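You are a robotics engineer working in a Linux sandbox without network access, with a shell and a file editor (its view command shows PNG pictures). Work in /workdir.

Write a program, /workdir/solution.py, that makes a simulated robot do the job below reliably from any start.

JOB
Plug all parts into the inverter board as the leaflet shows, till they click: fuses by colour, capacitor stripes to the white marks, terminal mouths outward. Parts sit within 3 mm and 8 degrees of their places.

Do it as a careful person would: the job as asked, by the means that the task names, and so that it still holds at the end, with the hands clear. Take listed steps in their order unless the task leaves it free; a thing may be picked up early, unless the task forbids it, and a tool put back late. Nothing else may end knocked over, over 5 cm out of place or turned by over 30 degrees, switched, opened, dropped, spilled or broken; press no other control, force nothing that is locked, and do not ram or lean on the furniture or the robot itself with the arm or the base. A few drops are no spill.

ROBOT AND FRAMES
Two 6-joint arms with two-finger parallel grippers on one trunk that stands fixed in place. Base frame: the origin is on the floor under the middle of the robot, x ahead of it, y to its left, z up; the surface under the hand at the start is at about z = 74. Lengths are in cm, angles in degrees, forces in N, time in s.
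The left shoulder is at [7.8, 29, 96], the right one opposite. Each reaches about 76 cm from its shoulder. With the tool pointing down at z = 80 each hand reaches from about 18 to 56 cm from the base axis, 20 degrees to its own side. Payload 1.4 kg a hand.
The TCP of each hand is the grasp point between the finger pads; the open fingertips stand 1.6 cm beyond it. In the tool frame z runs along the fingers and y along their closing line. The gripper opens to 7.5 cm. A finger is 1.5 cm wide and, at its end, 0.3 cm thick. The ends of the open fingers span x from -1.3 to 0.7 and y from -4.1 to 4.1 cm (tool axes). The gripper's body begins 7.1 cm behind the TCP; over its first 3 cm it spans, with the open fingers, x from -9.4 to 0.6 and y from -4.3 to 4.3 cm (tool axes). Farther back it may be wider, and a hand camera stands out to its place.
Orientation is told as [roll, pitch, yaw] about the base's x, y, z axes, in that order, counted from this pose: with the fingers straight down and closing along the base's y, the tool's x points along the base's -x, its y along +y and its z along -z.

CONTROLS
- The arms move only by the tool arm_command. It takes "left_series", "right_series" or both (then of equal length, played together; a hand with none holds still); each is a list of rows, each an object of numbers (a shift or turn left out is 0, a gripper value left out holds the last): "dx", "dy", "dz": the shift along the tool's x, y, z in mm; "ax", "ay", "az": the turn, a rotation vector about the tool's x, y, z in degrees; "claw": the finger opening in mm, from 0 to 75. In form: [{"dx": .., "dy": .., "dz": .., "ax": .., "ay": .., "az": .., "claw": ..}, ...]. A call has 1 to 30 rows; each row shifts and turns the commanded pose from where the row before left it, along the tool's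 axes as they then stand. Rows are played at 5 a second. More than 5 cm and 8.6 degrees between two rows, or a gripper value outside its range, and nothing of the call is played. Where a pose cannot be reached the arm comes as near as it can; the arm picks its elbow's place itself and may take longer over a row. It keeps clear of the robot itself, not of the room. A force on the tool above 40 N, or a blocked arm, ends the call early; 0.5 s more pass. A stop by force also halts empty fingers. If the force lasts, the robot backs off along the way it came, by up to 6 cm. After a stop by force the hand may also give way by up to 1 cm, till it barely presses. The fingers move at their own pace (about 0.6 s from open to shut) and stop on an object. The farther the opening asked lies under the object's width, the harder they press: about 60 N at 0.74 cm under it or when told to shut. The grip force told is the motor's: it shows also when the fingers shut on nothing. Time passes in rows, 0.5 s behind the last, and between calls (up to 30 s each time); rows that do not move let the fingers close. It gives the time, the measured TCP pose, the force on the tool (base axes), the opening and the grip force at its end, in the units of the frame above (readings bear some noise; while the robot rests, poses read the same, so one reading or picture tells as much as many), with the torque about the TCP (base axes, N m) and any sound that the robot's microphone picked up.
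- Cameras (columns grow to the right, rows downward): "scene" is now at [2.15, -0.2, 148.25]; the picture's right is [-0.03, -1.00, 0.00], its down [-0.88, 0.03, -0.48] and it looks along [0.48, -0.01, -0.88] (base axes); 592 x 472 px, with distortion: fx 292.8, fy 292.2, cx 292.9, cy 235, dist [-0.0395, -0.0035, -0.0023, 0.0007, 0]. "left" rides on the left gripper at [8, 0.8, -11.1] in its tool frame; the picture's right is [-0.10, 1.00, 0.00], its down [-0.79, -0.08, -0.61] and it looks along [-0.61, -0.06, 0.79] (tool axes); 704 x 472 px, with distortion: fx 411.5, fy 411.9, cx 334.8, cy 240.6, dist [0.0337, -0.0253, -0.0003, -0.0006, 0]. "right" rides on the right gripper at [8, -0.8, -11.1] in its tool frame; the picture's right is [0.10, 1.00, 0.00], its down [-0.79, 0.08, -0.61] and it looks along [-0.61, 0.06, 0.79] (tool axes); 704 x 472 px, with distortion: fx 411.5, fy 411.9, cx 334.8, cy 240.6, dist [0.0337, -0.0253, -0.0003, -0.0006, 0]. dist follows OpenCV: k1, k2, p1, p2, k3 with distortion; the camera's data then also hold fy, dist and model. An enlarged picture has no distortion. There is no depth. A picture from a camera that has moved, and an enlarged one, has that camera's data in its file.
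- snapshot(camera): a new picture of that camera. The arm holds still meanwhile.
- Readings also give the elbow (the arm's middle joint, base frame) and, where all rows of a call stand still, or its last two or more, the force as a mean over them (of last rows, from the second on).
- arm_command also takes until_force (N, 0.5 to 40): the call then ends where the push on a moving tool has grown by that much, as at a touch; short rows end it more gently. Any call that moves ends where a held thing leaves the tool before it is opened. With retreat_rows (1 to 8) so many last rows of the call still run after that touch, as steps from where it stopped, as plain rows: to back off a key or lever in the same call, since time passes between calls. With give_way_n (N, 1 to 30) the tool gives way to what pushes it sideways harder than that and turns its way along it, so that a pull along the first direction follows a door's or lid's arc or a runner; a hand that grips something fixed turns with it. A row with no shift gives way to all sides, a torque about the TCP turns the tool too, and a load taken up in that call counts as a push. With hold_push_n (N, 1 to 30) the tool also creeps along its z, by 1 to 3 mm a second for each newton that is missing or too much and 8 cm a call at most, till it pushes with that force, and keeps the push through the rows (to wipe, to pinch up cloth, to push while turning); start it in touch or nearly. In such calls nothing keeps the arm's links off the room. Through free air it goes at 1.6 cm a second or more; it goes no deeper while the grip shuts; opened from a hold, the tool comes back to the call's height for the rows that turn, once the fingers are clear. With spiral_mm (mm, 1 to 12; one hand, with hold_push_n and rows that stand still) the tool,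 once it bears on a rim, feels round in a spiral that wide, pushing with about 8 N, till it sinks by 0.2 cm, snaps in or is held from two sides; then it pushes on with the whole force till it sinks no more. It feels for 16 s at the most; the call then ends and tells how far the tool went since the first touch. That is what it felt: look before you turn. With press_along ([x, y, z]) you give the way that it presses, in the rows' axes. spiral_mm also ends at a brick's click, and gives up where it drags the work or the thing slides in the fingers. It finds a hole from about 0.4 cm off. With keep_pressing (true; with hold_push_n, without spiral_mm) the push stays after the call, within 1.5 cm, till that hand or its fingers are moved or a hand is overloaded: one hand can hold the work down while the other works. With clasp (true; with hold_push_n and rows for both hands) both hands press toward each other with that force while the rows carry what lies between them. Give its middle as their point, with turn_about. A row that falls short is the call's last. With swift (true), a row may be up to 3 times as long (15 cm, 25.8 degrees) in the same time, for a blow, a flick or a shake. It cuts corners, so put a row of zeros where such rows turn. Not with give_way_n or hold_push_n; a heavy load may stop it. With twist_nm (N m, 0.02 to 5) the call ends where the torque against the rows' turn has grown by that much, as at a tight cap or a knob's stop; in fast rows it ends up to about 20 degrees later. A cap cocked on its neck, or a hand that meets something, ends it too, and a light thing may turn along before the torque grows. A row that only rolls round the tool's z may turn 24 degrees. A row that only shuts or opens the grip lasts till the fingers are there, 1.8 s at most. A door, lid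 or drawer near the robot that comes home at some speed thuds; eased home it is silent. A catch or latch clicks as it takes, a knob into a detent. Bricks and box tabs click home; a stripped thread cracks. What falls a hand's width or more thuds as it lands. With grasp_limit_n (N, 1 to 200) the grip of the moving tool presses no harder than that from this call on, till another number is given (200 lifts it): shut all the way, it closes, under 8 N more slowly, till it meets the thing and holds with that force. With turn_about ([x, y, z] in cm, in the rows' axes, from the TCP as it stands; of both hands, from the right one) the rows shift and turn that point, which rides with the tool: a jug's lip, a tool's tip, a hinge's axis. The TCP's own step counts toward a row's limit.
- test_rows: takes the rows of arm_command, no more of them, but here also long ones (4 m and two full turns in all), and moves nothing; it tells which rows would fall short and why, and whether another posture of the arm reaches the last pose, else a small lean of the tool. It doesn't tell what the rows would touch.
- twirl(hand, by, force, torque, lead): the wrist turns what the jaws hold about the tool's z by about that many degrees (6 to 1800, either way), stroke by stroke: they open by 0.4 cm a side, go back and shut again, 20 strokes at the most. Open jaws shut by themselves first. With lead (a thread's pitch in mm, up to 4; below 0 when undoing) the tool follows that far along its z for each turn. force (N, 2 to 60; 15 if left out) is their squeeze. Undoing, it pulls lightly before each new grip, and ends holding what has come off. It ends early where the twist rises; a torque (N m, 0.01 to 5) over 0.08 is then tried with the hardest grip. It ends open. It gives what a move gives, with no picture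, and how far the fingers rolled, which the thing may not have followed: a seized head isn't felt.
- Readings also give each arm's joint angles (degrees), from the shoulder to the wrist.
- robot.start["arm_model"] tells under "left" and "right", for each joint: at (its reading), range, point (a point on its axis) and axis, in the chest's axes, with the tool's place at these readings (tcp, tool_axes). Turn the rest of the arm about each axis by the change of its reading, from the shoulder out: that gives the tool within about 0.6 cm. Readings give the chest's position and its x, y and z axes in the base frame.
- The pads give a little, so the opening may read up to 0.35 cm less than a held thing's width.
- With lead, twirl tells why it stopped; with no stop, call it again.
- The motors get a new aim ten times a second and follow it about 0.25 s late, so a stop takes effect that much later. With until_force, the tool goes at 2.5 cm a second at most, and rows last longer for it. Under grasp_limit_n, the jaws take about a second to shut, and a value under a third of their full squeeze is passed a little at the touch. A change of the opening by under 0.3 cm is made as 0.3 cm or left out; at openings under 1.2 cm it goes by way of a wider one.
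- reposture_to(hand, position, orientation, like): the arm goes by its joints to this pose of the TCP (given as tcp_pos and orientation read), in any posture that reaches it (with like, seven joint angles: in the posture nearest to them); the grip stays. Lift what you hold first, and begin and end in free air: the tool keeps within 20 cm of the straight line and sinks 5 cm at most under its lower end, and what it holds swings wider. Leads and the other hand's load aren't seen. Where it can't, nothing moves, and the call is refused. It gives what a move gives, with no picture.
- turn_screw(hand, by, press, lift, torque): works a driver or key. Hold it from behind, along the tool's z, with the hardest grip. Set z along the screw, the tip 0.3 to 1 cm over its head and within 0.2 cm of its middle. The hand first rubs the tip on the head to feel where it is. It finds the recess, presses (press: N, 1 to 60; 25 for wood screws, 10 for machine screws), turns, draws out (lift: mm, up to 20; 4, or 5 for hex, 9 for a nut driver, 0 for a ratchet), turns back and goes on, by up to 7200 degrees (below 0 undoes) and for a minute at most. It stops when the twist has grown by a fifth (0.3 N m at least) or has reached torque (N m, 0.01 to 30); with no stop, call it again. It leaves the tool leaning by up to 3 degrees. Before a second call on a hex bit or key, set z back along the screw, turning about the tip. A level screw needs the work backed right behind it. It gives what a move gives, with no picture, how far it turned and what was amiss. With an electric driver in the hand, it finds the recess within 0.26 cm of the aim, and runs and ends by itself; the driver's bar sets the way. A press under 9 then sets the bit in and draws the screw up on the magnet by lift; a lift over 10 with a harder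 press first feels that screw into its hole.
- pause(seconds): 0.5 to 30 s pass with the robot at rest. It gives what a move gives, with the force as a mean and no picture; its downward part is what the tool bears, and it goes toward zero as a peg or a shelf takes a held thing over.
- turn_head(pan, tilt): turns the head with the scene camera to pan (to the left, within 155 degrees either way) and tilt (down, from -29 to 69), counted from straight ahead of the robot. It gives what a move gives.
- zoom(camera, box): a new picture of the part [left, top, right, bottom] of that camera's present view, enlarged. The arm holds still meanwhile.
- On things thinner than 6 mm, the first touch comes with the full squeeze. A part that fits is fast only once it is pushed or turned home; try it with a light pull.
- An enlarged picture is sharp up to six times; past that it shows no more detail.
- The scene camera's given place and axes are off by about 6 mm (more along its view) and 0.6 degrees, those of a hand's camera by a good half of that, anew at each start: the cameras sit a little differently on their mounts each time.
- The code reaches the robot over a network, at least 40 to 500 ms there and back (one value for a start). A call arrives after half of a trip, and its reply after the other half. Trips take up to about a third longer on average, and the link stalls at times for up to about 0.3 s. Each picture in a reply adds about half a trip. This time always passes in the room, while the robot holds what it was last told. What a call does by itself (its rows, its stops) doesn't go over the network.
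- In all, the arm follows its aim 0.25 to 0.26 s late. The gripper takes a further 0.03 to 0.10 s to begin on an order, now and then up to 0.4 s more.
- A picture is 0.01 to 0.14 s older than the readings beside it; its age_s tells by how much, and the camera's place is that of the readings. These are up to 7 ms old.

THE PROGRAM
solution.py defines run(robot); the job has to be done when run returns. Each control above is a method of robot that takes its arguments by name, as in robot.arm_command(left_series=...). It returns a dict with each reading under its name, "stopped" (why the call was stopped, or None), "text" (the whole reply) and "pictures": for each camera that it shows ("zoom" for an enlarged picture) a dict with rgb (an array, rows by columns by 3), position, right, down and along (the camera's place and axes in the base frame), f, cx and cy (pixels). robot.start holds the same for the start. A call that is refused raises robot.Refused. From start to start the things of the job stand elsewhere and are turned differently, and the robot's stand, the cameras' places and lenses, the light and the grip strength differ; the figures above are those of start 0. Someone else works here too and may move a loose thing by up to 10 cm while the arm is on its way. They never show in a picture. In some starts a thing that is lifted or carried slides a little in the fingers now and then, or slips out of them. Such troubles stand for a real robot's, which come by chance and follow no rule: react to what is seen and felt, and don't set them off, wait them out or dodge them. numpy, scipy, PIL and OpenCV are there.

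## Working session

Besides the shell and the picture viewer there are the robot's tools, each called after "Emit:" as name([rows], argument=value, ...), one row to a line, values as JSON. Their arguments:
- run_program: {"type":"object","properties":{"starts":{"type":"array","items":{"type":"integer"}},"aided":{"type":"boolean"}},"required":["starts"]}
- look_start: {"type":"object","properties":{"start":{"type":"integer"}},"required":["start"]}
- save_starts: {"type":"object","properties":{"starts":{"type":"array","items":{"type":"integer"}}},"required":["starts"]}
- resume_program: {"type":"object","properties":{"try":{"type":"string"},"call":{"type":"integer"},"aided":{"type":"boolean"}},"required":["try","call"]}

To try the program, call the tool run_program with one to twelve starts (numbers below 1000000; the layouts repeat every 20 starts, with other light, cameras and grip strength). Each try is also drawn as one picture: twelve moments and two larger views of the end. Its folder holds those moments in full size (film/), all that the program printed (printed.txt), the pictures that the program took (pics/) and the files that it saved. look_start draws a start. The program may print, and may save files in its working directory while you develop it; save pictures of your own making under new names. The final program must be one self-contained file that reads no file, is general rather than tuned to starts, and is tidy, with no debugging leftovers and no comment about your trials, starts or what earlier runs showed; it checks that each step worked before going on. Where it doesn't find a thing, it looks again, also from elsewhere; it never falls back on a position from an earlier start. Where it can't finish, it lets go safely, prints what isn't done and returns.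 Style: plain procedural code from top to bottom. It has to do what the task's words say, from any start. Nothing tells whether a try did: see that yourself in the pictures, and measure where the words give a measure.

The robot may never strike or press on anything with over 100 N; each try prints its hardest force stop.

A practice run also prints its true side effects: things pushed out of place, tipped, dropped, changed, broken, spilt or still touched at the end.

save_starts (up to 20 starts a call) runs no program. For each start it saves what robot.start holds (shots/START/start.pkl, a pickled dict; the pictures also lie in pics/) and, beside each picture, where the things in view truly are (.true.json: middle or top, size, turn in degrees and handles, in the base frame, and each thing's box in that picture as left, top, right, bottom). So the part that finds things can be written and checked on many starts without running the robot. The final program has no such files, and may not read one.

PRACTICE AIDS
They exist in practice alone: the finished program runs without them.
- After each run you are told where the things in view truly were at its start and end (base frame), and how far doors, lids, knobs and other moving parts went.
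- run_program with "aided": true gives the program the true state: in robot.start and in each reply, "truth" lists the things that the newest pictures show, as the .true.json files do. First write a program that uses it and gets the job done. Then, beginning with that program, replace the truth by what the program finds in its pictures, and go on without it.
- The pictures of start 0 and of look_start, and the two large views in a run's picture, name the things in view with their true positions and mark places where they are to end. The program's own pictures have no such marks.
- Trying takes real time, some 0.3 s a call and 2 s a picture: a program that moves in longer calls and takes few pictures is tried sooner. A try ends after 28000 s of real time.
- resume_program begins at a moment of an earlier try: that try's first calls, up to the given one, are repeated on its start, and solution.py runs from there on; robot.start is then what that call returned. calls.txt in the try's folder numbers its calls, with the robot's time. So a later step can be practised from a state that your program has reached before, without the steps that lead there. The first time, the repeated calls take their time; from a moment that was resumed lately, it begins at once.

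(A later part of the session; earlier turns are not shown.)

```bash
cd /workdir && cat src/s8_plan.py src/s9a_track.py
```

```text
# ---------------------------------------------------------------- choosing grasps
# A grasp is the tool's pose in the part's frame, with the width between the fingers and a cost; lower is better.

PAD = np.array([(x, 0, z) for z in np.arange(1.375, -1.3, -0.25)
                for x in np.arange(0.45, np.interp(z, (-1.33, 1.5), (-2.6, -0.73)), -0.25)])
PAD_POINT = pose([0.15, 0, -1.05])  # from the point that is gripped to the TCP
BACK = pose([0, 0, -3.6])           # from a grasp to where its approach begins
SPARE = 0.5                         # room on each side of a part for fingers that let it go
SPARES = (1.25, 1, 0.75, 0.5, 0.35)  # the same for fingers that take it, as far as there is room

# Balls along the camera's view: of a held part, and of a resting part from where the approach begins.
SIGHT_LINE = np.array([(8 * share, 0, 1.5 - 12.6 * share, 1.3 - share) for share in np.arange(0.15, 0.8, 0.1)])
VIEW_CONE = np.array([(8 * share, 0, 1 - 15.7 * share, 2.6 * (1 - share)) for share in np.arange(0.2, 0.9, 0.07)])


def stations(low, high):
    reach = max((high - low) / 2 - 0.5, 0.15)
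    return (low + high) / 2 + np.linspace(-reach, reach, 2 * int(np.ceil(min(reach / 0.45, 3))) + 1)


def grasps_of(kind):
    """All grasps with the pads flat on two faces of a part. 'aside' is the grip's distance from the part's z axis."""
    if not hasattr(kind, 'grasps'):
        table = []
        spins = [turn(z=spin) for spin in (range(0, 90, 15) if kind is KINDS['capacitor'] else [0])]
        for axis, angle, flip in itertools.product((0, 1), range(0, 360, 10), (1, -1)):
            low, high = kind.faces[axis].min(0), kind.faces[axis].max(0)
            y = flip * np.eye(3)[axis]
            z = rot(y * angle) @ [0, 0, -1]
            points = box(*[(0,) if k == axis else stations(low[k], high[k]) for k in range(3)])
            G = np.tile(pose(R=np.c_[np.cross(y, z), y, z]) @ PAD_POINT, (len(points), 1, 1))
            pad = carry(G[0], PAD) + points[:, None]
            G[:, :3, 3] += points
            on = ((pad > low) & (pad < high)).all(-1)
            area, centre = on.sum(1) / 16, (pad * on[..., None]).sum(1) / np.maximum(on.sum(1), 1)[:, None]
            cost = 3 * np.maximum(1 - area / 2.4, 0) ** 2 + 0.4 * norm(centre - [0, 0, kind.size[2] / 2]) ** 2
            columns = np.full(len(G), high[axis] - low[axis]), cost, norm(centre[:, :2])
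            table += [[column[area > 0.7] for column in (spin @ G, *columns)] for spin in spins]
        kind.grasps = SimpleNamespace(**dict(zip(('pose', 'width', 'cost', 'aside'), map(np.concatenate, zip(*table)))))
    return kind.grasps


def loose_grasps(kind, T):
    """Grasps from any side, also askew, banked or near an end: good enough to move a resting part to a better place."""
    corners, centre = carry(T, kind.model.corners), middle(kind, T)
    bottom, top = corners[:, 2].min(), corners[:, 2].max()
    yaw, bank, lean, aside, depth = box(range(0, 360, 10), (0, -10, 10), range(-60, 61, 6), np.arange(-1.6, 1.7, 0.8),
                                        (1.3, 0.6)).T
    yaw += np.degrees(np.arctan2(*T[1::-1, abs(T[2, :3]).argmin()]))
    level = Rotation.from_euler('Z', yaw[:, None], degrees=True).as_matrix()
    spans = (carry(T, part_balls(kind)[:, :3]) - centre) @ level
    low, high = spans.min(1), spans.max(1)
    width, rise = (high - low)[:, 1], np.sin(np.radians(abs(bank)))
    G = np.tile(np.eye(4), (len(yaw), 1, 1))
    G[:, :3, :3] = Rotation.from_euler('ZXY', np.c_[yaw, bank, lean], degrees=True).as_matrix() @ DOWN
    G[:, :3, 3] = centre + level[:, :, 1] * (high + low)[:, 1:2] / 2 + level[:, :, 0] * aside[:, None]
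    tips = 0.55 + 0.006 * abs(lean)
    G[:, 2, 3] = np.maximum(top - depth, bottom + tips + (width / 2 + 0.4) * rise)
    overlap = top - G[:, 2, 3] + tips - width / 2 * rise
    along = abs(level[:, :, 1] @ T[:3, :3])
    askew, on_pins = np.degrees(np.arccos(np.minimum(along.max(1), 1))), along[:, 2] > 0.7
    cost = 3 + (askew / 15) ** 2 * (1 + abs(aside)) + on_pins + 2 * abs(aside) + 12 * rise + 2 * np.maximum(1.5 - overlap, 0)
    k = (overlap > 0.3) & (aside > low[:, 0] + 0.4) & (aside < high[:, 0] - 0.4) & (cost < 20)
    return SimpleNamespace(pose=inv(T) @ G[k] @ PAD_POINT, width=width[k], cost=cost[k])


def strain(hand, poses, bent=46):
    """The cost of the arm's posture at each pose: it moves finely only well within its reach.

    A wrist that is truly pitched more than it reads goes with an elbow that is truly straighter than it reads.
    """
    q = rough_joints(hand, poses)
    elbow = rough_joints(hand, pose([max(0.33 * S.correction[hand][3], 0), 0, 0]) @ poses)[..., 2]
    cost = (np.maximum(14 - slack(q), 0) / 8) ** 2 + (np.maximum(bent - elbow, 0) / 11) ** 2
    return np.where((slack(q) > 1) & (elbow > bent - 30), cost, np.inf)


def lean(poses):
    return np.degrees(np.arccos(np.clip(-poses[..., 2, 2], -1, 1)))


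def squeeze(room, scant, ample, least=None):
    """The cost of having only so much room."""
    cost = 4 * (np.maximum(ample - room, 0) / (ample - scant)) ** 2
    return np.where(room > (scant if least is None else least), cost, np.inf)


def best_of(hand, grasps, cost, room_cost, count):
    """The cheapest grasps, as (cost, hand, pose, width); the room round them is checked only as far as needed."""
    order, chosen = np.argsort(cost)[:np.isfinite(cost).sum()], []
    for first in range(0, len(order), 150):
        some = order[first:first + 150]
        if len(chosen) >= count and cost[some[0]] > chosen[count - 1][0]:
            break
        chosen += [(c, hand, grasps.pose[k], grasps.width[k]) for k, c in zip(some, cost[some] + room_cost(some)) if c < 99]
        chosen.sort(key=lambda c: c[0])
    return chosen[:count]


def round_about(part, point):
    """The obstacles near a point. What is right under it is sunk a little, since the fingertips may touch that."""
    blocks = []
    for T, half, name in near(obstacles(part), point, 24):
        under = abs(T[2, 3] + half[2] - floor_at(point)) < 0.01
        blocks.append((pose([0, 0, -0.45 * under]) @ T, half, name))
    return blocks


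def view_room(poses, blocks):
    """How clear the camera's view of a resting part is, from where the approach to each pose begins."""
    return np.minimum(clearance(placed(poses, VIEW_CONE), [S.stand]),
                      clearance(placed(poses, VIEW_CONE * [1, 1, 1, 0.5]), blocks))


def pick_costs(poses, widths, blocks, spares):
    """The cost of going down on a part at each pose, for each room to spare beside the fingers."""
    costs = []
    for spare in spares:
        balls = np.concatenate([placed(P, hand_balls(widths + 2 * spare)) for P in (poses, poses @ BACK)], 1)
        costs.append(squeeze(clearance(balls, blocks), 0.1, 0.55, -0.25) + (0.45 / spare) ** 2
                     + 2 * np.maximum(1.6 - clearance(balls, [S.stand]), 0))
    return np.array(costs) + 3 * np.clip(-view_room(poses, blocks), 0, 1.5)


def picks(part, T, hand, grasps, count):
    """The best grasps with which a hand can take a part that rests at T."""
    poses, blocks = T @ grasps.pose, round_about(part, middle(part.kind, T))
    cost = grasps.cost + np.where((lean(poses) < 66) & (grasps.width < 6), (lean(poses) / 25) ** 2, np.inf)
    cost += np.max([strain(hand, P) for P in (poses, poses @ BACK, pose([0, 0, 1.5]) @ poses)], axis=0)
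    for miss in S.misses:
        cost += 4 * (norm(poses[:, :3, 3] - miss[:3, 3]) + 4 * norm(poses[:, :3, 0] - miss[:3, 0]) < 1.3)
    return best_of(hand, grasps, cost, lambda k: pick_costs(poses[k], grasps.width[k], blocks, SPARES[2::2]).min(0),
                   count)


def seatings(part, target, hand, grasps, count):
    """The best grasps with which a hand can plug a part in."""
    poses, blocks = target @ grasps.pose, near(obstacles(part), target[:3, 3], 24)
    cost = grasps.cost + 3 * grasps.aside ** 2 + np.where(lean(poses) < 43, (lean(poses) / 22) ** 2, np.inf)
    cost += 1.5 * np.maximum(strain(hand, poses, 57), strain(hand, pose([0, 0, 3]) @ poses))

    def room_cost(k):
        room = [clearance(placed(poses[k], hand_balls(grasps.width[k] + 2 * s)), blocks) for s in (0, SPARE)]
        return squeeze(np.minimum(*room), 0.2, 0.7) + 1.5 * np.clip(-clearance(placed(poses[k], SIGHT_LINE), blocks), 0, 1)

    return best_of(hand, grasps, cost, room_cost, count)


def between_hands(A, a_width, B, b_width, spare=SPARE):
    """The room between two hands with grasps A and B (stacks) on one part, while the one or the other is open."""
    room = np.full(len(A), 9.)
    for a, b in ((a_width, b_width + 2 * spare), (a_width + 2 * SPARE, b_width)):
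        for P, p, Q, q in ((A, a, B, b), (B, b, A, a)):
            k = room > 0
            x, y, z, radius = placed(inv(P[k]) @ Q[k], hand_balls(q[k])).T
            for n, faces in enumerate(SHUT_HAND):
                points = np.array([x, abs(y) - p[k] / 2 * (n < 3), z, np.ones_like(x)], np.float32)
                room[k] = np.minimum(room[k], (np.tensordot(faces, points, 1).max(0) - radius).min(0))
    k = room > 0
    room[k] = np.minimum(room[k], apart(placed(A[k], BODY_BALLS), placed(B[k], BODY_BALLS)) - 1)
    return room


SHUT_HAND = [faces.astype(np.float32) for faces in hand_solids(0)[3:]]
MEETINGS = np.array([pose(place, R) for place in box((30, 36, 42), (-7, 0, 7), (85, 89, 94))
                     for R in Rotation.random(1200, random_state=0).as_matrix()])


def meeting(part, giver, A, B):
    """Where a hand with grasp A can give a part to the other with grasp B: (cost, the part's pose)."""
    taker, blocks = OTHER[giver], obstacles(part)
    cost = strain(giver, MEETINGS @ A) + (MEETINGS[:, 2, 3] - 85) / 6 + abs(MEETINGS[:, 0, 3] - 38) / 12
    poses, cost = MEETINGS[cost < 9], cost[cost < 9]
    cost += np.max([strain(taker, poses @ B), strain(taker, poses @ B @ BACK), strain(giver, poses @ A @ BACK)], axis=0)
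    for k in np.argsort(cost)[:min(60, np.isfinite(cost).sum())]:
        arms = [np.vstack([arm_balls(hand, rough_joints(hand, poses[k] @ G)), placed(poses[k] @ G, BODY_BALLS),
                           placed(poses[k] @ G @ BACK, BODY_BALLS)]) for hand, G in ((giver, A), (taker, B))]
        if clearance(np.vstack(arms), blocks) > 2.5 and min(apart(arms[0][:7], arms[1]), apart(arms[0], arms[1][:7])) > 3:
            return cost[k], poses[k]
    return np.inf, None


def handover(part, takes, seats, limit):
    """The best pair of a grasp that takes a part and one of the other hand that seats it: (cost, take, seat, where)."""
    best, fitting = (limit, None, None, None), []
    if not takes or not seats:
        return best
    (a_cost, _, A, a_width), (b_cost, _, B, b_width) = (map(np.array, zip(*grasps)) for grasps in (takes, seats))
    cost = a_cost[:, None] + b_cost + np.where(A[:, :3, 2] @ B[:, :3, 2].T < 0.45, 2, np.inf)
    order = np.argsort(cost, axis=None)[:min((cost < limit).sum(), 9000)]
    for first in range(0, len(order), 300):
        i, j = np.unravel_index(order[first:first + 300], cost.shape)
        if len(fitting) > 20 and cost[i[0], j[0]] > fitting[0][0]:
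            break
        total = cost[i, j] + squeeze(between_hands(A[i], a_width[i], B[j], b_width[j], 0.7), 0.1, 0.6)
        fitting = sorted(fitting + [f for f in zip(total, i, j) if f[0] < limit])
    tried = []
    for total, i, j in fitting:
        relative = A[i, :3, :3].T @ B[j, :3, :3]
        if total < best[0] and len(tried) < 6 and all(abs(relative - R).max() > 0.3 for R in tried):
            tried.append(relative)
            extra, where = meeting(part, takes[i][1], A[i], B[j])
            best = min(best, (total + extra, takes[i], seats[j], where), key=lambda b: b[0])
    return best


def plan_pick(part, T, seats):
    """The best way to take a part that rests at T, straight to its place or by the other hand: (cost, grasp)."""
    best, grasps = (40, None), grasps_of(part.kind)
    for hand in HANDS:
        if seats[hand]:
            cost, _, G, width = map(np.array, zip(*seats[hand]))
            direct = picks(part, T, hand, SimpleNamespace(pose=G, width=width, cost=cost), 1)
            best = min([best] + [(take[0], take) for take in direct], key=lambda b: b[0])
    for hand in HANDS:
        if seats[OTHER[hand]] and best[0] > seats[OTHER[hand]][0][0] + 2:
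            pair = handover(part, picks(part, T, hand, grasps, 120), seats[OTHER[hand]], best[0])
            best = pair[:2] if pair[1] else best
    return best


def all_seatings(part, target):
    return {hand: seatings(part, target, hand, grasps_of(part.kind), 160) for hand in HANDS}


def detour_cost(part, seats):
    """The cost of laying a part down and taking it anew."""
    return 9 + 3 * part.laid + min([seats[hand][0][0] for hand in HANDS if seats[hand]], default=np.inf)


def plan_fetch(part, seats):
    """As plan_pick; but where that is poor, a grasp with which the part can be laid down somewhere better."""
    best, detour = plan_pick(part, part.pose, seats), detour_cost(part, seats)
    for hand, grasps in itertools.product(HANDS, (grasps_of(part.kind), loose_grasps(part.kind, part.pose))):
        if best[0] > detour:
            best = min([best] + [(take[0] + detour, take) for take in picks(part, part.pose, hand, grasps, 1)],
                       key=lambda b: b[0])
    return best


def plan_laying(part, seats, width):
    """Where a held part is best laid down so that it can be taken anew. Returns its pose there."""
    hand, G, kind = part.hand, inv(part.hold), part.kind
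    inner = shaped(S.bench, cv2.MORPH_ERODE, 9)[::12, ::12]
    poses = []
    for x, y, _ in PLAN[::12, ::12][inner & (PLAN[::12, ::12, 0] > 23) & (PLAN[::12, ::12, 0] < 58)]:
        floors = {floor_at(corner) for corner in box(5, 5, (0,)) + [x, y, 0]}
        if len(floors) == 1 and max(floors) < FOAM_Z + 0.2 and abs(y) < 26:
            poses.append(pose([x, y, max(floors) - TABLE_Z]))
    rests = np.array([T @ turn(z=180 * way) for way in range(kind.ways) for T, _ in resting_poses(kind, TABLE_Z)])
    poses = (np.array(poses)[:, None] @ rests[lean(rests @ G) < 64][::2]).reshape(-1, 4, 4)
    wanted = OTHER[min(HANDS, key=lambda h: seats[h][0][0] if seats[h] else 99)]
    cost = np.maximum(strain(hand, poses @ G), strain(hand, poses @ G @ BACK)) + (lean(poses @ G) / 30) ** 2
    cost += abs(norm(poses[:, :2, 3] - [6, 30 * SIDE[wanted]]) - 34) / 5 + 2 * (abs(poses[:, 2, kind.flat]) < 0.9)
    cost += 6 * (poses[:, 2, 2] > 0.9)
    things = [b for b in obstacles(part) if b[2] not in ('bench', 'holder')]
    found = []
    for k in np.argsort(cost)[:min(np.isfinite(cost).sum(), 1500)]:
        T = poses[k]
        if len(found) < 8 and all(norm(T[:3, 3] - F[:3, 3]) > 9 or abs(T - F)[:3, :3].max() > 0.8 for _, F in found) \
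                and clearance(placed(T, part_balls(kind)), things) > 2.2 \
                and clearance(placed(T @ G, hand_balls(7.5)), [S.stand]) > 1.8 \
                and clearance(placed(T @ G, hand_balls(width + 2 * SPARE)), round_about(part, middle(kind, T))) > 0.15:
            found.append((0.3 * cost[k] + plan_pick(part, T, seats)[0], T))
    if not found:
        raise Trouble('no place to lay the %s down' % part.name)
    return min(found, key=lambda f: f[0])[1]


# ---------------------------------------------------------------- keeping track of the loose parts

def loose_parts():
    return [part for part in S.parts if not part.seated and part.hand is None]


def missing():
    return {part.name for part in loose_parts() if part.pose is None}


def unclaimed(point, distance):
    return all(norm((middle(part.kind, part.pose) - point)[:2]) > distance
               for part in loose_parts() if part.pose is not None)


def matches_at(pic, point, names, radius):
    """(match, pose, name) for each kind round a point; less where a close look has not found that kind."""
    matches = []
    for name in sorted(names):
        score, T = locate(KINDS[name], pic, point, radius)
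        if T is not None:
            doubts = sum(n == name and norm(p - middle(KINDS[name], T)) < 2 for n, p in S.refuted)
            matches.append((score - 0.12 * doubts, T, name))
    return matches


def adopt(matches, least):
    """Gives the best matches to the parts that are missing."""
    for score, T, name in sorted(matches, key=lambda m: -m[0]):
        if score > least and name in missing() and unclaimed(middle(KINDS[name], T), 1.6):
            next(part for part in loose_parts() if part.name == name and part.pose is None).pose = T
            say('  found', name, score, middle(KINDS[name], T), 'up', T[2, :3], 'yaw', yaw_of(T))  #dev


def scene_tiles():
    for hand in HANDS:
        park(hand)
    snapshot('scene')
    return [zoom('scene', np.array([x, y, 75]), 2.8) for x in (32, 62) for y in (27, -22)]


def matches_on_board(pic):
    points = carry(S.board, box(np.arange(-14, 15, 3.5), np.arange(-8.75, 9, 3.5), (1,)))
    return [match for point in points if in_frame(pic, point)
            for match in matches_at(pic, point, missing() & set(likely_kinds(pic, point)), 2.5)]


def matches_from_hand(point):
    """Looks down on the place round a point with the camera of a free hand."""
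    for hand in sorted(HANDS, key=lambda h: -SIDE[h] * point[1]):
        views = [] if held_by(hand) else viewpoints(hand, point, (27, 34))
        if len(views):
            park(OTHER[hand])
            travel(hand, min(views, key=lambda q: (tool_at(hand, q) @ mount(hand))[2, 2]), claw=7.5)
            pic = snapshot(hand)
            return matches_on_board(pic) + [
                match for spot in spots([pic]) if unclaimed(spot, 2)
                for match in matches_at(pic, spot, missing() & set(likely_kinds(pic, spot)), 2)]
    return []


def gone(part, pic):
    """Whether the picture shows bare wood or foam where the part was known to lie."""
    points = carry(part.pose, seen_skin(part.kind.model, pic, part.pose)[:, :3])
    u, v = np.rint(pixel(pic, points[in_frame(pic, points)])).astype(int).T
    return len(u) > 8 and pic['bare'][v, u].mean() > 0.6


def survey(wanted):
    """Looks for the missing parts with the scene camera, and for the wanted kinds also with the hands' cameras."""
    tiles, matches = scene_tiles(), []
    map_fixtures(tiles)

    def tile_of(point):
        return min(tiles, key=lambda pic: abs(pixel(pic, point) / pic['rgb'].shape[1::-1] - 0.5).max())

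    for part in loose_parts():
        if part.pose is not None and gone(part, tile_of(part.pose[:3, 3])):
            say('  gone', part.name)  #dev
            part.pose = None
    for point in spots(tiles):
        names = missing() & set(likely_kinds(tile_of(point), point))
        if names and unclaimed(point, 1.8):
            matches += matches_at(zoom('scene', point, 6), point, names, 1.8)
    adopt(matches, 0.65)
    if missing():
        say('  missing', missing())  #dev
        matches += matches_on_board(zoom('scene', S.board[:3, 3], 4))
        adopt(matches, 0.65)
    S.fixtures.append(UNKNOWN)
    for x, y in ((24, 0), (24, -28), (24, 28), (42, 0), (54, -26), (54, 26), (56, 0)):
        if missing() & wanted:
            with suppress(Trouble):
                matches += matches_from_hand(np.array([x, y, TABLE_Z]))
            adopt(matches, 0.65)
    S.fixtures.pop()
    adopt(matches, 0.5)
    say('  survey done; missing', missing())  #dev


def examine(part, hand):
    """Takes a close look at a resting part. Returns whether it lies much as it was known to."""
    known, kind, point = part.pose, part.kind, middle(part.kind, part.pose)
    pic = snapshot(hand)
    score, T = locate(kind, pic, point, 2, known)
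    if T is not None: show('examine', pic, [(kind.model, T)], middle(kind, T)); say('  examine', part.name, score, offset(known, T))  #dev
    others = {p.name for p in loose_parts()} & set(likely_kinds(pic, point)) - {part.name}
    if score < 0.42 or score < 0.7 and any(match > score + 0.05 and norm(middle(KINDS[name], P) - middle(kind, T)) < 1.5
                                           for match, P, name in matches_at(pic, point, others, 2)):
        S.refuted.append((part.name, point))
        part.pose = None
        raise Trouble('the %s is not where it was' % part.name)
    part.pose = T
    return norm(offset(known, T)[3:]) < 16


# ---------------------------------------------------------------- keeping track of a held part
# 'hold' is the part's pose in the tool frame; 'firm' tells that a picture has confirmed it.

def squared(kind, hold):
    """The pose that a part takes when the fingers close on it: centred between them and flat against them."""
    across = hold[1, :3].copy()
    if kind is KINDS['capacitor'] and abs(across[2]) < 0.7:
        across[2] = 0
    else:
        across *= abs(across) == abs(across).max()
    swing = np.cross(hold[:3, :3] @ unit(across), [0, 1, 0])
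    centre = middle(kind, hold)
    return pose(centre * [1, 0, 1], rot(np.degrees(swing / np.sinc(np.arcsin(norm(swing)) / np.pi)))) @ pose(-centre) @ hold


def other_ways(kind):
    """Turns of a part about its own axis that are easily mistaken for each other."""
    angles = range(30, 360, 30) if kind is KINDS['capacitor'] else [180] * (kind.ways == 1)
    return [turn(z=angle) for angle in angles]


def spotted(kind, pic, guesses, radius, keep):
    """The best few of the guessed poses, each shifted by up to so many cm to where the picture shows the part."""
    scale = pic['f'] / norm(pic['pose'][:3, 3] - middle(kind, guesses[0]))
    step = max(2, round(0.12 * scale))
    shifts, found = shift_grid(radius * scale, step), []
    for T in guesses:
        scores = colour_scores(kind, pic, T, shifts) + edge_scores(kind.model, pic, T, shifts, step / 2)
        found.append((scores.max(), swung(pic, T, shifts[scores.argmax()])))
    return [T for _, T in sorted(found, key=lambda f: -f[0])[:keep]]


def check_grip(part):
    if gap(part.hand) < 0.35:
        part.hand = part.pose = None
        raise Trouble('the %s has slipped out' % part.name)


def look_held(part, pic=None):
    """Finds how a part lies in the fingers: as it was believed to, unless it has clearly slid or is turned."""
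    check_grip(part)
    kind, A, known = part.kind, tool(part.hand), squared(part.kind, part.hold)
    pic = dict(pic or snapshot(part.hand), hiders=hiders(part), held=True)
    roll, centre = 8 * (kind is KINDS['capacitor']), middle(kind, known)

    def refit(T, shift, tilt):
        sigma = np.array([shift, 0.07, shift, 0.6, tilt, 0.6]) + np.r_[0, 0, 0, roll * abs(known[:3, 2])]
        score, T = rate(kind, pic, A @ squared(kind, inv(A) @ T), sigma, axes=A[:3, :3])
        hold, seen = inv(A) @ T, len(seen_edges(kind.model, pic, T))
        surprise = (norm(middle(kind, hold) - centre) / 0.2) ** 2 + (norm(hold[:3, 2] - known[:3, 2]) / 0.06) ** 2
        turned = norm(hold[:3, 0] - known[:3, 0]) > 0.5
        return score * seen / (seen + 15) - 0.05 * np.log1p(surprise) - 0.04 * turned, score, T

    tilts = [A @ pose(centre, rot([0, tilt, 0])) @ pose(-centre) @ known for tilt in (0, -7, 7, -15, 15, -25, 25)]
    fits = [refit(tilts[0], 0.12, 1.2)]
    fits += [refit(T, 0.3, 4) for T in spotted(kind, pic, tilts[:1], 0.4, 1) + spotted(kind, pic, tilts, 1.1, 3)]
    say('  held', part.name, 'gap', gap(part.hand), *[np.array(f[:2]) for f in fits])  #dev
    best = max(fits, key=lambda f: f[0])
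    if other_ways(kind):
        ways = spotted(kind, pic, [best[2] @ way for way in other_ways(kind)], 0.2, 2)
        say('     ways', *[np.array(refit(T, 0.12, 1.2)[:2]) for T in ways])  #dev
        best = max([best] + [refit(T, 0.12, 1.2) for T in ways], key=lambda f: f[0])
    say('     moved', best[1], offset(part.hold, inv(A) @ best[2]))  #dev
    part.hold, part.firm = inv(A) @ best[2], best[1] > 0.38
    show('held', pic, [(kind.model, best[2])], middle(kind, best[2]))  #dev
```

```bash
cd /workdir && cat src/s7_find.py; cat dev/f1.py; cat dev/lands.sh; nproc
```

```text
# ---------------------------------------------------------------- recognising parts

def colours_at(pic, points):
    points = points[in_frame(pic, points)]
    u, v = np.rint(pixel(pic, points[~hidden(points, pic['pose'][:3, 3], pic['hiders'])])).astype(int).T
    return pic['rgb'][v, u]


def balance(pics):
    """Sets a camera's white balance on the wood before and behind the board."""
    strips = carry(S.board, box(np.arange(-12, 12, 0.5), (-14, -13, -12, -11, 15, 16, 17), (TABLE_Z - BOARD_Z,)))
    wood = np.median(np.vstack([colours_at(pic, strips) for pic in pics] + [WOOD]), axis=0)
    S.balance[pics[0]['camera']] = WOOD / np.float32(wood)


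def likeness(pic):
    """How well each pixel matches each colour, from 0 to 1 (colours by rows by columns)."""
    if 'like' not in pic:
        rgb = cv2.GaussianBlur(pic['rgb'].astype(np.float32), (0, 0), 0.8) * S.balance[pic['camera']] / 255
        hue, saturation, value = cv2.split(cv2.cvtColor(rgb, cv2.COLOR_RGB2HSV))
        channels = ((hue + 60) % 360 - 60, 6), (saturation, 0.09), (value, 0.15)
        if pic['camera'] != 'scene':  # a part's colours stay vivid in the shade of the fingers
            np.maximum(value, 0.6 * (saturation > 0.68) * (value > 0.12), out=value)
        pic['like'] = np.array([np.clip(1 - np.max([np.maximum(low - x, x - high) / soft for (x, soft), (low, high)
                                                    in zip(channels, ranges)], axis=0), 0, 1)
                                for ranges in SHADES.values()])
        pic['like'][1][(pic['rgb'][..., 0] > 248) & (rgb[..., 2] > 1.03 * rgb[..., 1]) & (saturation < 0.4)] = 1  # glare
        pic['bare'] = pic['like'][:2].max(0)
    return pic['like']


def colour_scores(kind, pic, T, shifts):
    """How well the part's colours lie on the picture's and end at its outline, for each shift in pixels."""
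    skin = seen_skin(kind.model, pic, T)
    if len(skin) < 8:
        return np.zeros(len(shifts))
    skin = skin[::len(skin) // 160 + 1]
    like, colours = likeness(pic).reshape(len(COLOURS), -1), skin[:, 6].astype(int)
    i = shifted_pixels(pic, pixel(pic, carry(T, skin[:, :3])), shifts)
    sideways = skin[:, 3:6] @ T[2, :3] < 0.5
    inside = np.maximum(like[colours[:, None], i], 0.7 * sideways[:, None] * (1 - pic['bare'].ravel()[i]))
    weight = skin[:, 7] * np.where(sideways, 0.5, 1)
    w, t, h = kind.size
    hull = cv2.convexHull(pixel(pic, carry(T, box(w + 0.4, t + 0.4, (-0.2, h + 0.2)))).astype(np.float32))[:, 0]
    rim = np.vstack([hull + (np.roll(hull, 1, 0) - hull) * share for share in np.arange(0.1, 1, 0.2)])
    i = shifted_pixels(pic, rim, shifts)
    clutter = 0.8 * (1 - pic['bare'].ravel()[i]) * ('held' not in pic)
    spill = np.maximum(like[COLOURS.index(kind.colour), i], clutter).mean(0)
    return weight @ inside / weight.sum() - 0.7 * spill


def floor_at(point):
    """The height of the bench, a holder or the board under a point."""
    return max([TABLE_Z] + [T[2, 3] + half[2] for T, half, name in S.fixtures if name in ('holder', 'board')
                            and (abs(carry(inv(T), point)[:2]) < half[:2]).all()])


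def middle(kind, T):
    return carry(T, [0, 0, kind.size[2] / 2])


def resting_poses(kind, floor):
    """The poses in which a part can rest on a floor at the origin, each with a bonus for how likely it is."""
    ups = [(0, 0, 0), (180, 0, 0), (90, 0, 0), (0, -90, 0)] + [(-90, 0, 0), (0, 90, 0)] * (kind.ways == 1)
    ups = [turn(*up) for up in ups]
    if kind is KINDS['capacitor']:
        ups += [turn(y=-90) @ turn(z=roll) for roll in (45, 135, 225, 315)]
    for up in ups:
        stuck = up[2, 2] > 0.9 and abs(floor - FOAM_Z) < 0.1
        T = up @ pose([0, 0, -kind.size[2] / 2])
        height = floor + (kind.size[2] / 2 if stuck else -carry(T, kind.model.corners)[:, 2].min())
        likely = stuck or up[2, kind.flat] > 0.9 or kind is KINDS['capacitor'] and abs(up[2, 2]) < 0.1
        halved = abs(up[2, 2]) > 0.9 and kind.flat == 1
        for yaw in np.arange(-90, 90 if halved else 270, 15):
            yield pose([0, 0, height], S.board[:3, :3] @ rot([0, 0, yaw])) @ T, 0.04 if likely else -0.06


def rate(kind, pic, T, sigma, prior=None, axes=None, reaches=(6, 4, 3, 2, 1.5, 1.2)):
    """Fits a part from pose T. Returns how well it then matches the picture (about 1 at best) and its pose."""
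    frame = inv(T) @ pose(middle(kind, T), axes)
    T, _, quality = fit(kind.model, [pic], T, sigma, prior, frame, reaches)
    return quality + 0.5 * colour_scores(kind, pic, T, np.zeros((1, 2), int))[0], T


def unlikely(kind, pic, T):
    """A penalty for a pose in which a part would be sunk into what it rests on, hang above it or be mostly hidden."""
    body = placed(T, part_balls(kind)[:27])
    sunk = -clearance(body, S.fixtures)
    hanging = carry(T, kind.model.corners)[:, 2].min() - floor_at(middle(kind, T))
    unseen = hidden((body[:, :3] + middle(kind, T)) / 2, pic['pose'][:3, 3], pic['hiders']).mean()
    return 0.5 * np.clip(sunk - 0.3, 0, 1) + 0.3 * np.clip(hanging - 0.5, 0, 1) + np.clip(unseen - 0.5, 0, 1)


def locate(kind, pic, point, radius, known=None):
    """Looks for a resting part round a point, first of all as it was known to lie. Returns its match and pose."""
    scale = pic['f'] / norm(pic['pose'][:3, 3] - point)
    step = max(2, round(0.25 * scale))
    shifts, found = shift_grid(radius * scale, step), []
    uv = pixel(pic, point)

    def slid(T, shift):
        return pose(ground(pic, uv + shift, middle(kind, T)[2]) - middle(kind, T)) @ T

    floors = {round(floor_at(ground(pic, uv, z) + shift), 1) for z in (75, 77) for shift in box(3, 3, (0,))}
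    guesses = [[] if known is None else [(known, 0.08)]] + [resting_poses(kind, floor) for floor in floors]
    for T, bonus in itertools.chain(*guesses):
        T = slid(T, 0)
        scores = colour_scores(kind, pic, T, shifts)
        if scores.max() > 0.15:
            scores += edge_scores(kind.model, pic, T, shifts, step / 2)
            T = slid(T, shifts[scores.argmax()])
            found.append((scores.max() + bonus - unlikely(kind, pic, T), bonus, T))
    best = (0, None)
    for _, bonus, T in sorted(found, key=lambda f: -f[0])[:5]:
        score, T = rate(kind, pic, T, [0.6, 0.6, 0.15, 6, 6, 12])
        best = max(best, (score + bonus - unlikely(kind, pic, T), T), key=lambda b: b[0])
    return best


# ---------------------------------------------------------------- surveying the bench
# The plan is a view from above, with x along its rows and y along its columns.

PLAN_STEP = 0.2
PLAN = box(np.arange(12, 88, PLAN_STEP), np.arange(-54, 66, PLAN_STEP), (75.,)).reshape(380, 600, 3)


def plan_of(pics, layer):
    """One layer of each picture, laid together on the plan; not a number where no picture reaches."""
    plan = np.full(PLAN.shape[:2], np.nan, np.float32)
    for pic in pics:
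        likeness(pic)
        seen = in_frame(pic, PLAN, 6) & ((PLAN - pic['pose'][:3, 3]) @ pic['pose'][:3, 2] > 5)
        plan[seen] = cv2.remap(layer(pic), pixel(pic, PLAN).astype(np.float32), None, cv2.INTER_LINEAR)[seen]
    return plan


def shaped(mask, operation, size):
    brush = cv2.getStructuringElement(cv2.MORPH_ELLIPSE, (int(size / PLAN_STEP) | 1,) * 2)
    return cv2.morphologyEx(mask.astype(np.uint8), operation, brush) > 0


def patches(mask, least):
    """The plan's points of each patch of at least so many square cm, the largest first."""
    _, labels, stats, _ = cv2.connectedComponentsWithStats(mask.astype(np.uint8))
    return [PLAN[labels == k] for k in np.argsort(-stats[:, 4]) if k and stats[k, 4] * PLAN_STEP ** 2 > least]


def covered(points):
    """The part of the plan that lies within the outline of these points."""
    cells = np.rint((points[:, :2] - PLAN[0, 0, :2])[:, ::-1] / PLAN_STEP).astype(np.int32)
    return cv2.fillConvexPoly(np.zeros(PLAN.shape[:2], np.uint8), cv2.convexHull(cells), 1) > 0


def shadow(solid, margin=0.):
    """The part of the plan that a box covers, seen from the scene camera."""
    T, half, _ = solid
    rays = carry(T, box(*(2 * (half + [margin, margin, 0])))) - S.lens['scene']['pose'][:3, 3]
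    return covered(S.lens['scene']['pose'][:3, 3] + rays * (PLAN[0, 0, 2] - S.lens['scene']['pose'][2, 3]) / rays[:, 2:])


def rectangle(points, z):
    """The pose and the sides of the smallest rectangle round the points; its y is the longer side."""
    place, sides, angle = cv2.minAreaRect(points[:, :2].astype(np.float32))
    return pose([*place, z], rot([0, 0, angle + 90 * (sides[0] > sides[1])])), sorted(sides)


def map_fixtures(pics):
    """Makes obstacles of the bench, the robot's stand, the board, the holders, the leaflet and other large things."""
    bare = plan_of(pics, lambda pic: pic['bare']) > 0.5
    foam = plan_of(pics, lambda pic: pic['like'][1]) > 0.5
    S.fixtures = [block(np.eye(4), (0, 200), 400, (0, TABLE_Z), name='bench'), S.stand,
                  block(S.board, 30.4, 17.8, (-2.2, -0.9), name='base'),
                  block(S.board, 27, 16, (-2.2, 0), name='board')]
    S.fixtures += [block(S.board @ pose([x, 0, 0]), 1.5, 14, (-1, 0.3), name='clamp') for x in (-13.95, 13.95)]
    S.fixtures += [block(S.board @ pose([x, y, 0]), *SOCKETS[name.split()[-1]], (0, z), name='socket')
                   for name, (x, y, z) in itertools.chain(*STEPS) if z]
    for points in patches(shaped(foam, cv2.MORPH_CLOSE, 2), 150):
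        T = fit(FOAM, pics, rectangle(points, FOAM_Z)[0], [1, 1, 0.02, 0.1, 0.1, 3], reaches=(6, 5, 4, 3, 2, 1.5))[0]
        S.fixtures.append(block(T, 12.4, 28, (-1.4, 0), name='holder'))
    lit = plan_of([S.lens['scene']], lambda pic: pic['bare'] * pic['rgb'][..., 0]) * S.balance['scene'][0] > 125
    S.bench = covered(np.vstack(patches(shaped(lit, cv2.MORPH_OPEN, 0.6), 120)))
    S.taken = shadow(S.fixtures[2], 0.15) | shadow(S.fixtures[3])
    large = shaped(shaped(S.bench & ~bare & ~S.taken, cv2.MORPH_CLOSE, 0.6), cv2.MORPH_OPEN, 5.2)
    for points in patches(large, 38):
        outline = cv2.convexHull(points[:, :2].astype(np.float32))[:, 0]
        if outline[:, 0].min() > S.board[0, 3] + 10 and abs(outline[:, 1].mean() - S.board[1, 3]) < 25:
            add_leaflet(outline)
        else:
            T, sides = rectangle(points, TABLE_Z)
            S.fixtures += [block(T, *sides, (0, 2.4), name='thing')] * (sides[1] < 30)
        S.taken |= shaped(covered(points), cv2.MORPH_DILATE, 1)


def add_leaflet(outline):
    """The leaflet stands on that edge of its patch which faces the robot."""
    ends = np.roll(outline, 1, 0)
    k = ((norm(ends - outline)) * ((outline + ends)[:, 0] / 2 < outline[:, 0].min() + 8)).argmax()
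    along = unit(ends[k] - outline[k]) * np.sign(ends[k, 1] - outline[k, 1])
    foot = pose([*outline[k], TABLE_Z], np.c_[[along[1], -along[0], 0], [*along, 0], [0, 0, 1]])
    x, y, _ = carry(inv(foot), np.c_[outline, outline[:, 0]]).T
    S.fixtures.append(block(foot @ pose([0.8, 0, 0]) @ turn(y=10), (0, 14), (y[x < 4].min(), y[x < 4].max()), (0, 29),
                            name='leaflet'))


def spots(pics):
    """Points of the plan where something small lies: neither wood nor foam, or a change on the board."""
    thing = plan_of(pics, lambda pic: np.maximum(1 - pic['bare'], norm(edge_field(pic, 0.5)).reshape(pic['bare'].shape)))
    thing *= S.bench & ~S.taken & ~(shadow(S.stand, 0.5) if pics[0]['camera'] == 'scene' else S.taken)
    strength = cv2.GaussianBlur(np.nan_to_num(thing), (0, 0), 0.8 / PLAN_STEP)
    peaks = (strength > 0.45) & (strength == cv2.dilate(strength, np.ones((11, 11))))
    return PLAN[peaks][np.argsort(-strength[peaks])]


def likely_kinds(pic, point):
    """The names of the kinds whose colours show round a point."""
    patch = point + box(*[np.linspace(-1.5, 1.5, 15)] * 2, (0,))
    u, v = np.rint(pixel(pic, patch[in_frame(pic, patch)])).astype(int).T
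    shares = likeness(pic)[:, v, u].sum(1) / len(patch)
    return [name for name, kind in KINDS.items() if shares[COLOURS.index(kind.colour)] > 0.045]
class Enough(Exception): pass
_run=run
def run(robot):
    t0=time.time(); _fill=fill; _recover=recover; _check=checkpoint; fails=[]; st={}
    def counted():
        _recover(); st['n']+=1
    def check():
        _check()
        if st['n']>=5 or S.now['clock']>st['t']+520: raise Enough
    def limited(name,target):
        if len(fails)>2 or S.now['clock']>3200 or any(t is target for t in fails): return
        st.update(n=0,t=S.now['clock'])
        with suppress(Enough): _fill(name,target)
        say('=====',name,filled(target),'took %.0f'%(S.now['clock']-st['t']),'real %.0f'%(time.time()-t0))
        if not filled(target): fails.append(target)
    globals().update(fill=limited,recover=counted,checkpoint=check)
    try: _run(robot)
    except Exception: say(traceback.format_exc())
#!/bin/bash
grep -E "ABOVE|LAND|PRESS|=====|TROUBLE|steered" $1/out.txt | python3 -c "
import sys,re
out=''
for l in sys.stdin:
    if 'ABOVE' in l:
        m=re.search(r'\[(\d+) .*ABOVE (\d+) aim (\[.*?\]).*lean (\S+)',l); out+='\n %s %s%s L%.0f'%(m[1],m[2],m[3].replace('0.','.'),float(m[4]))
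    elif 'steered' in l: w=l.split(); out+=' s%s q%.0f'%(w[3],float(w[6]))
    elif 'LAND' in l:
        m=re.search(r'place \[(.*?)\] pin (\S+)',l); v=list(map(float,m[1].split())); out+=(' land %.2f %.2f dz%.2f'%(v[0],v[1],v[2]-float(m[2]))).replace('0.','.'); pin=float(m[2])
    elif 'PRESS' in l:
        m=re.search(r'PRESS (\d+) place \[(.*?)\]',l)
        if m: v=list(map(float,m[2].split())); out+=(' |P%s %.2f %.2f dz%.2f'%(m[1],v[0],v[1],v[2]-pin)).replace('0.','.')
        else: out+=' SNAP'
    else: out+='\n'+l[:60].strip()
print(out)
"
2
```

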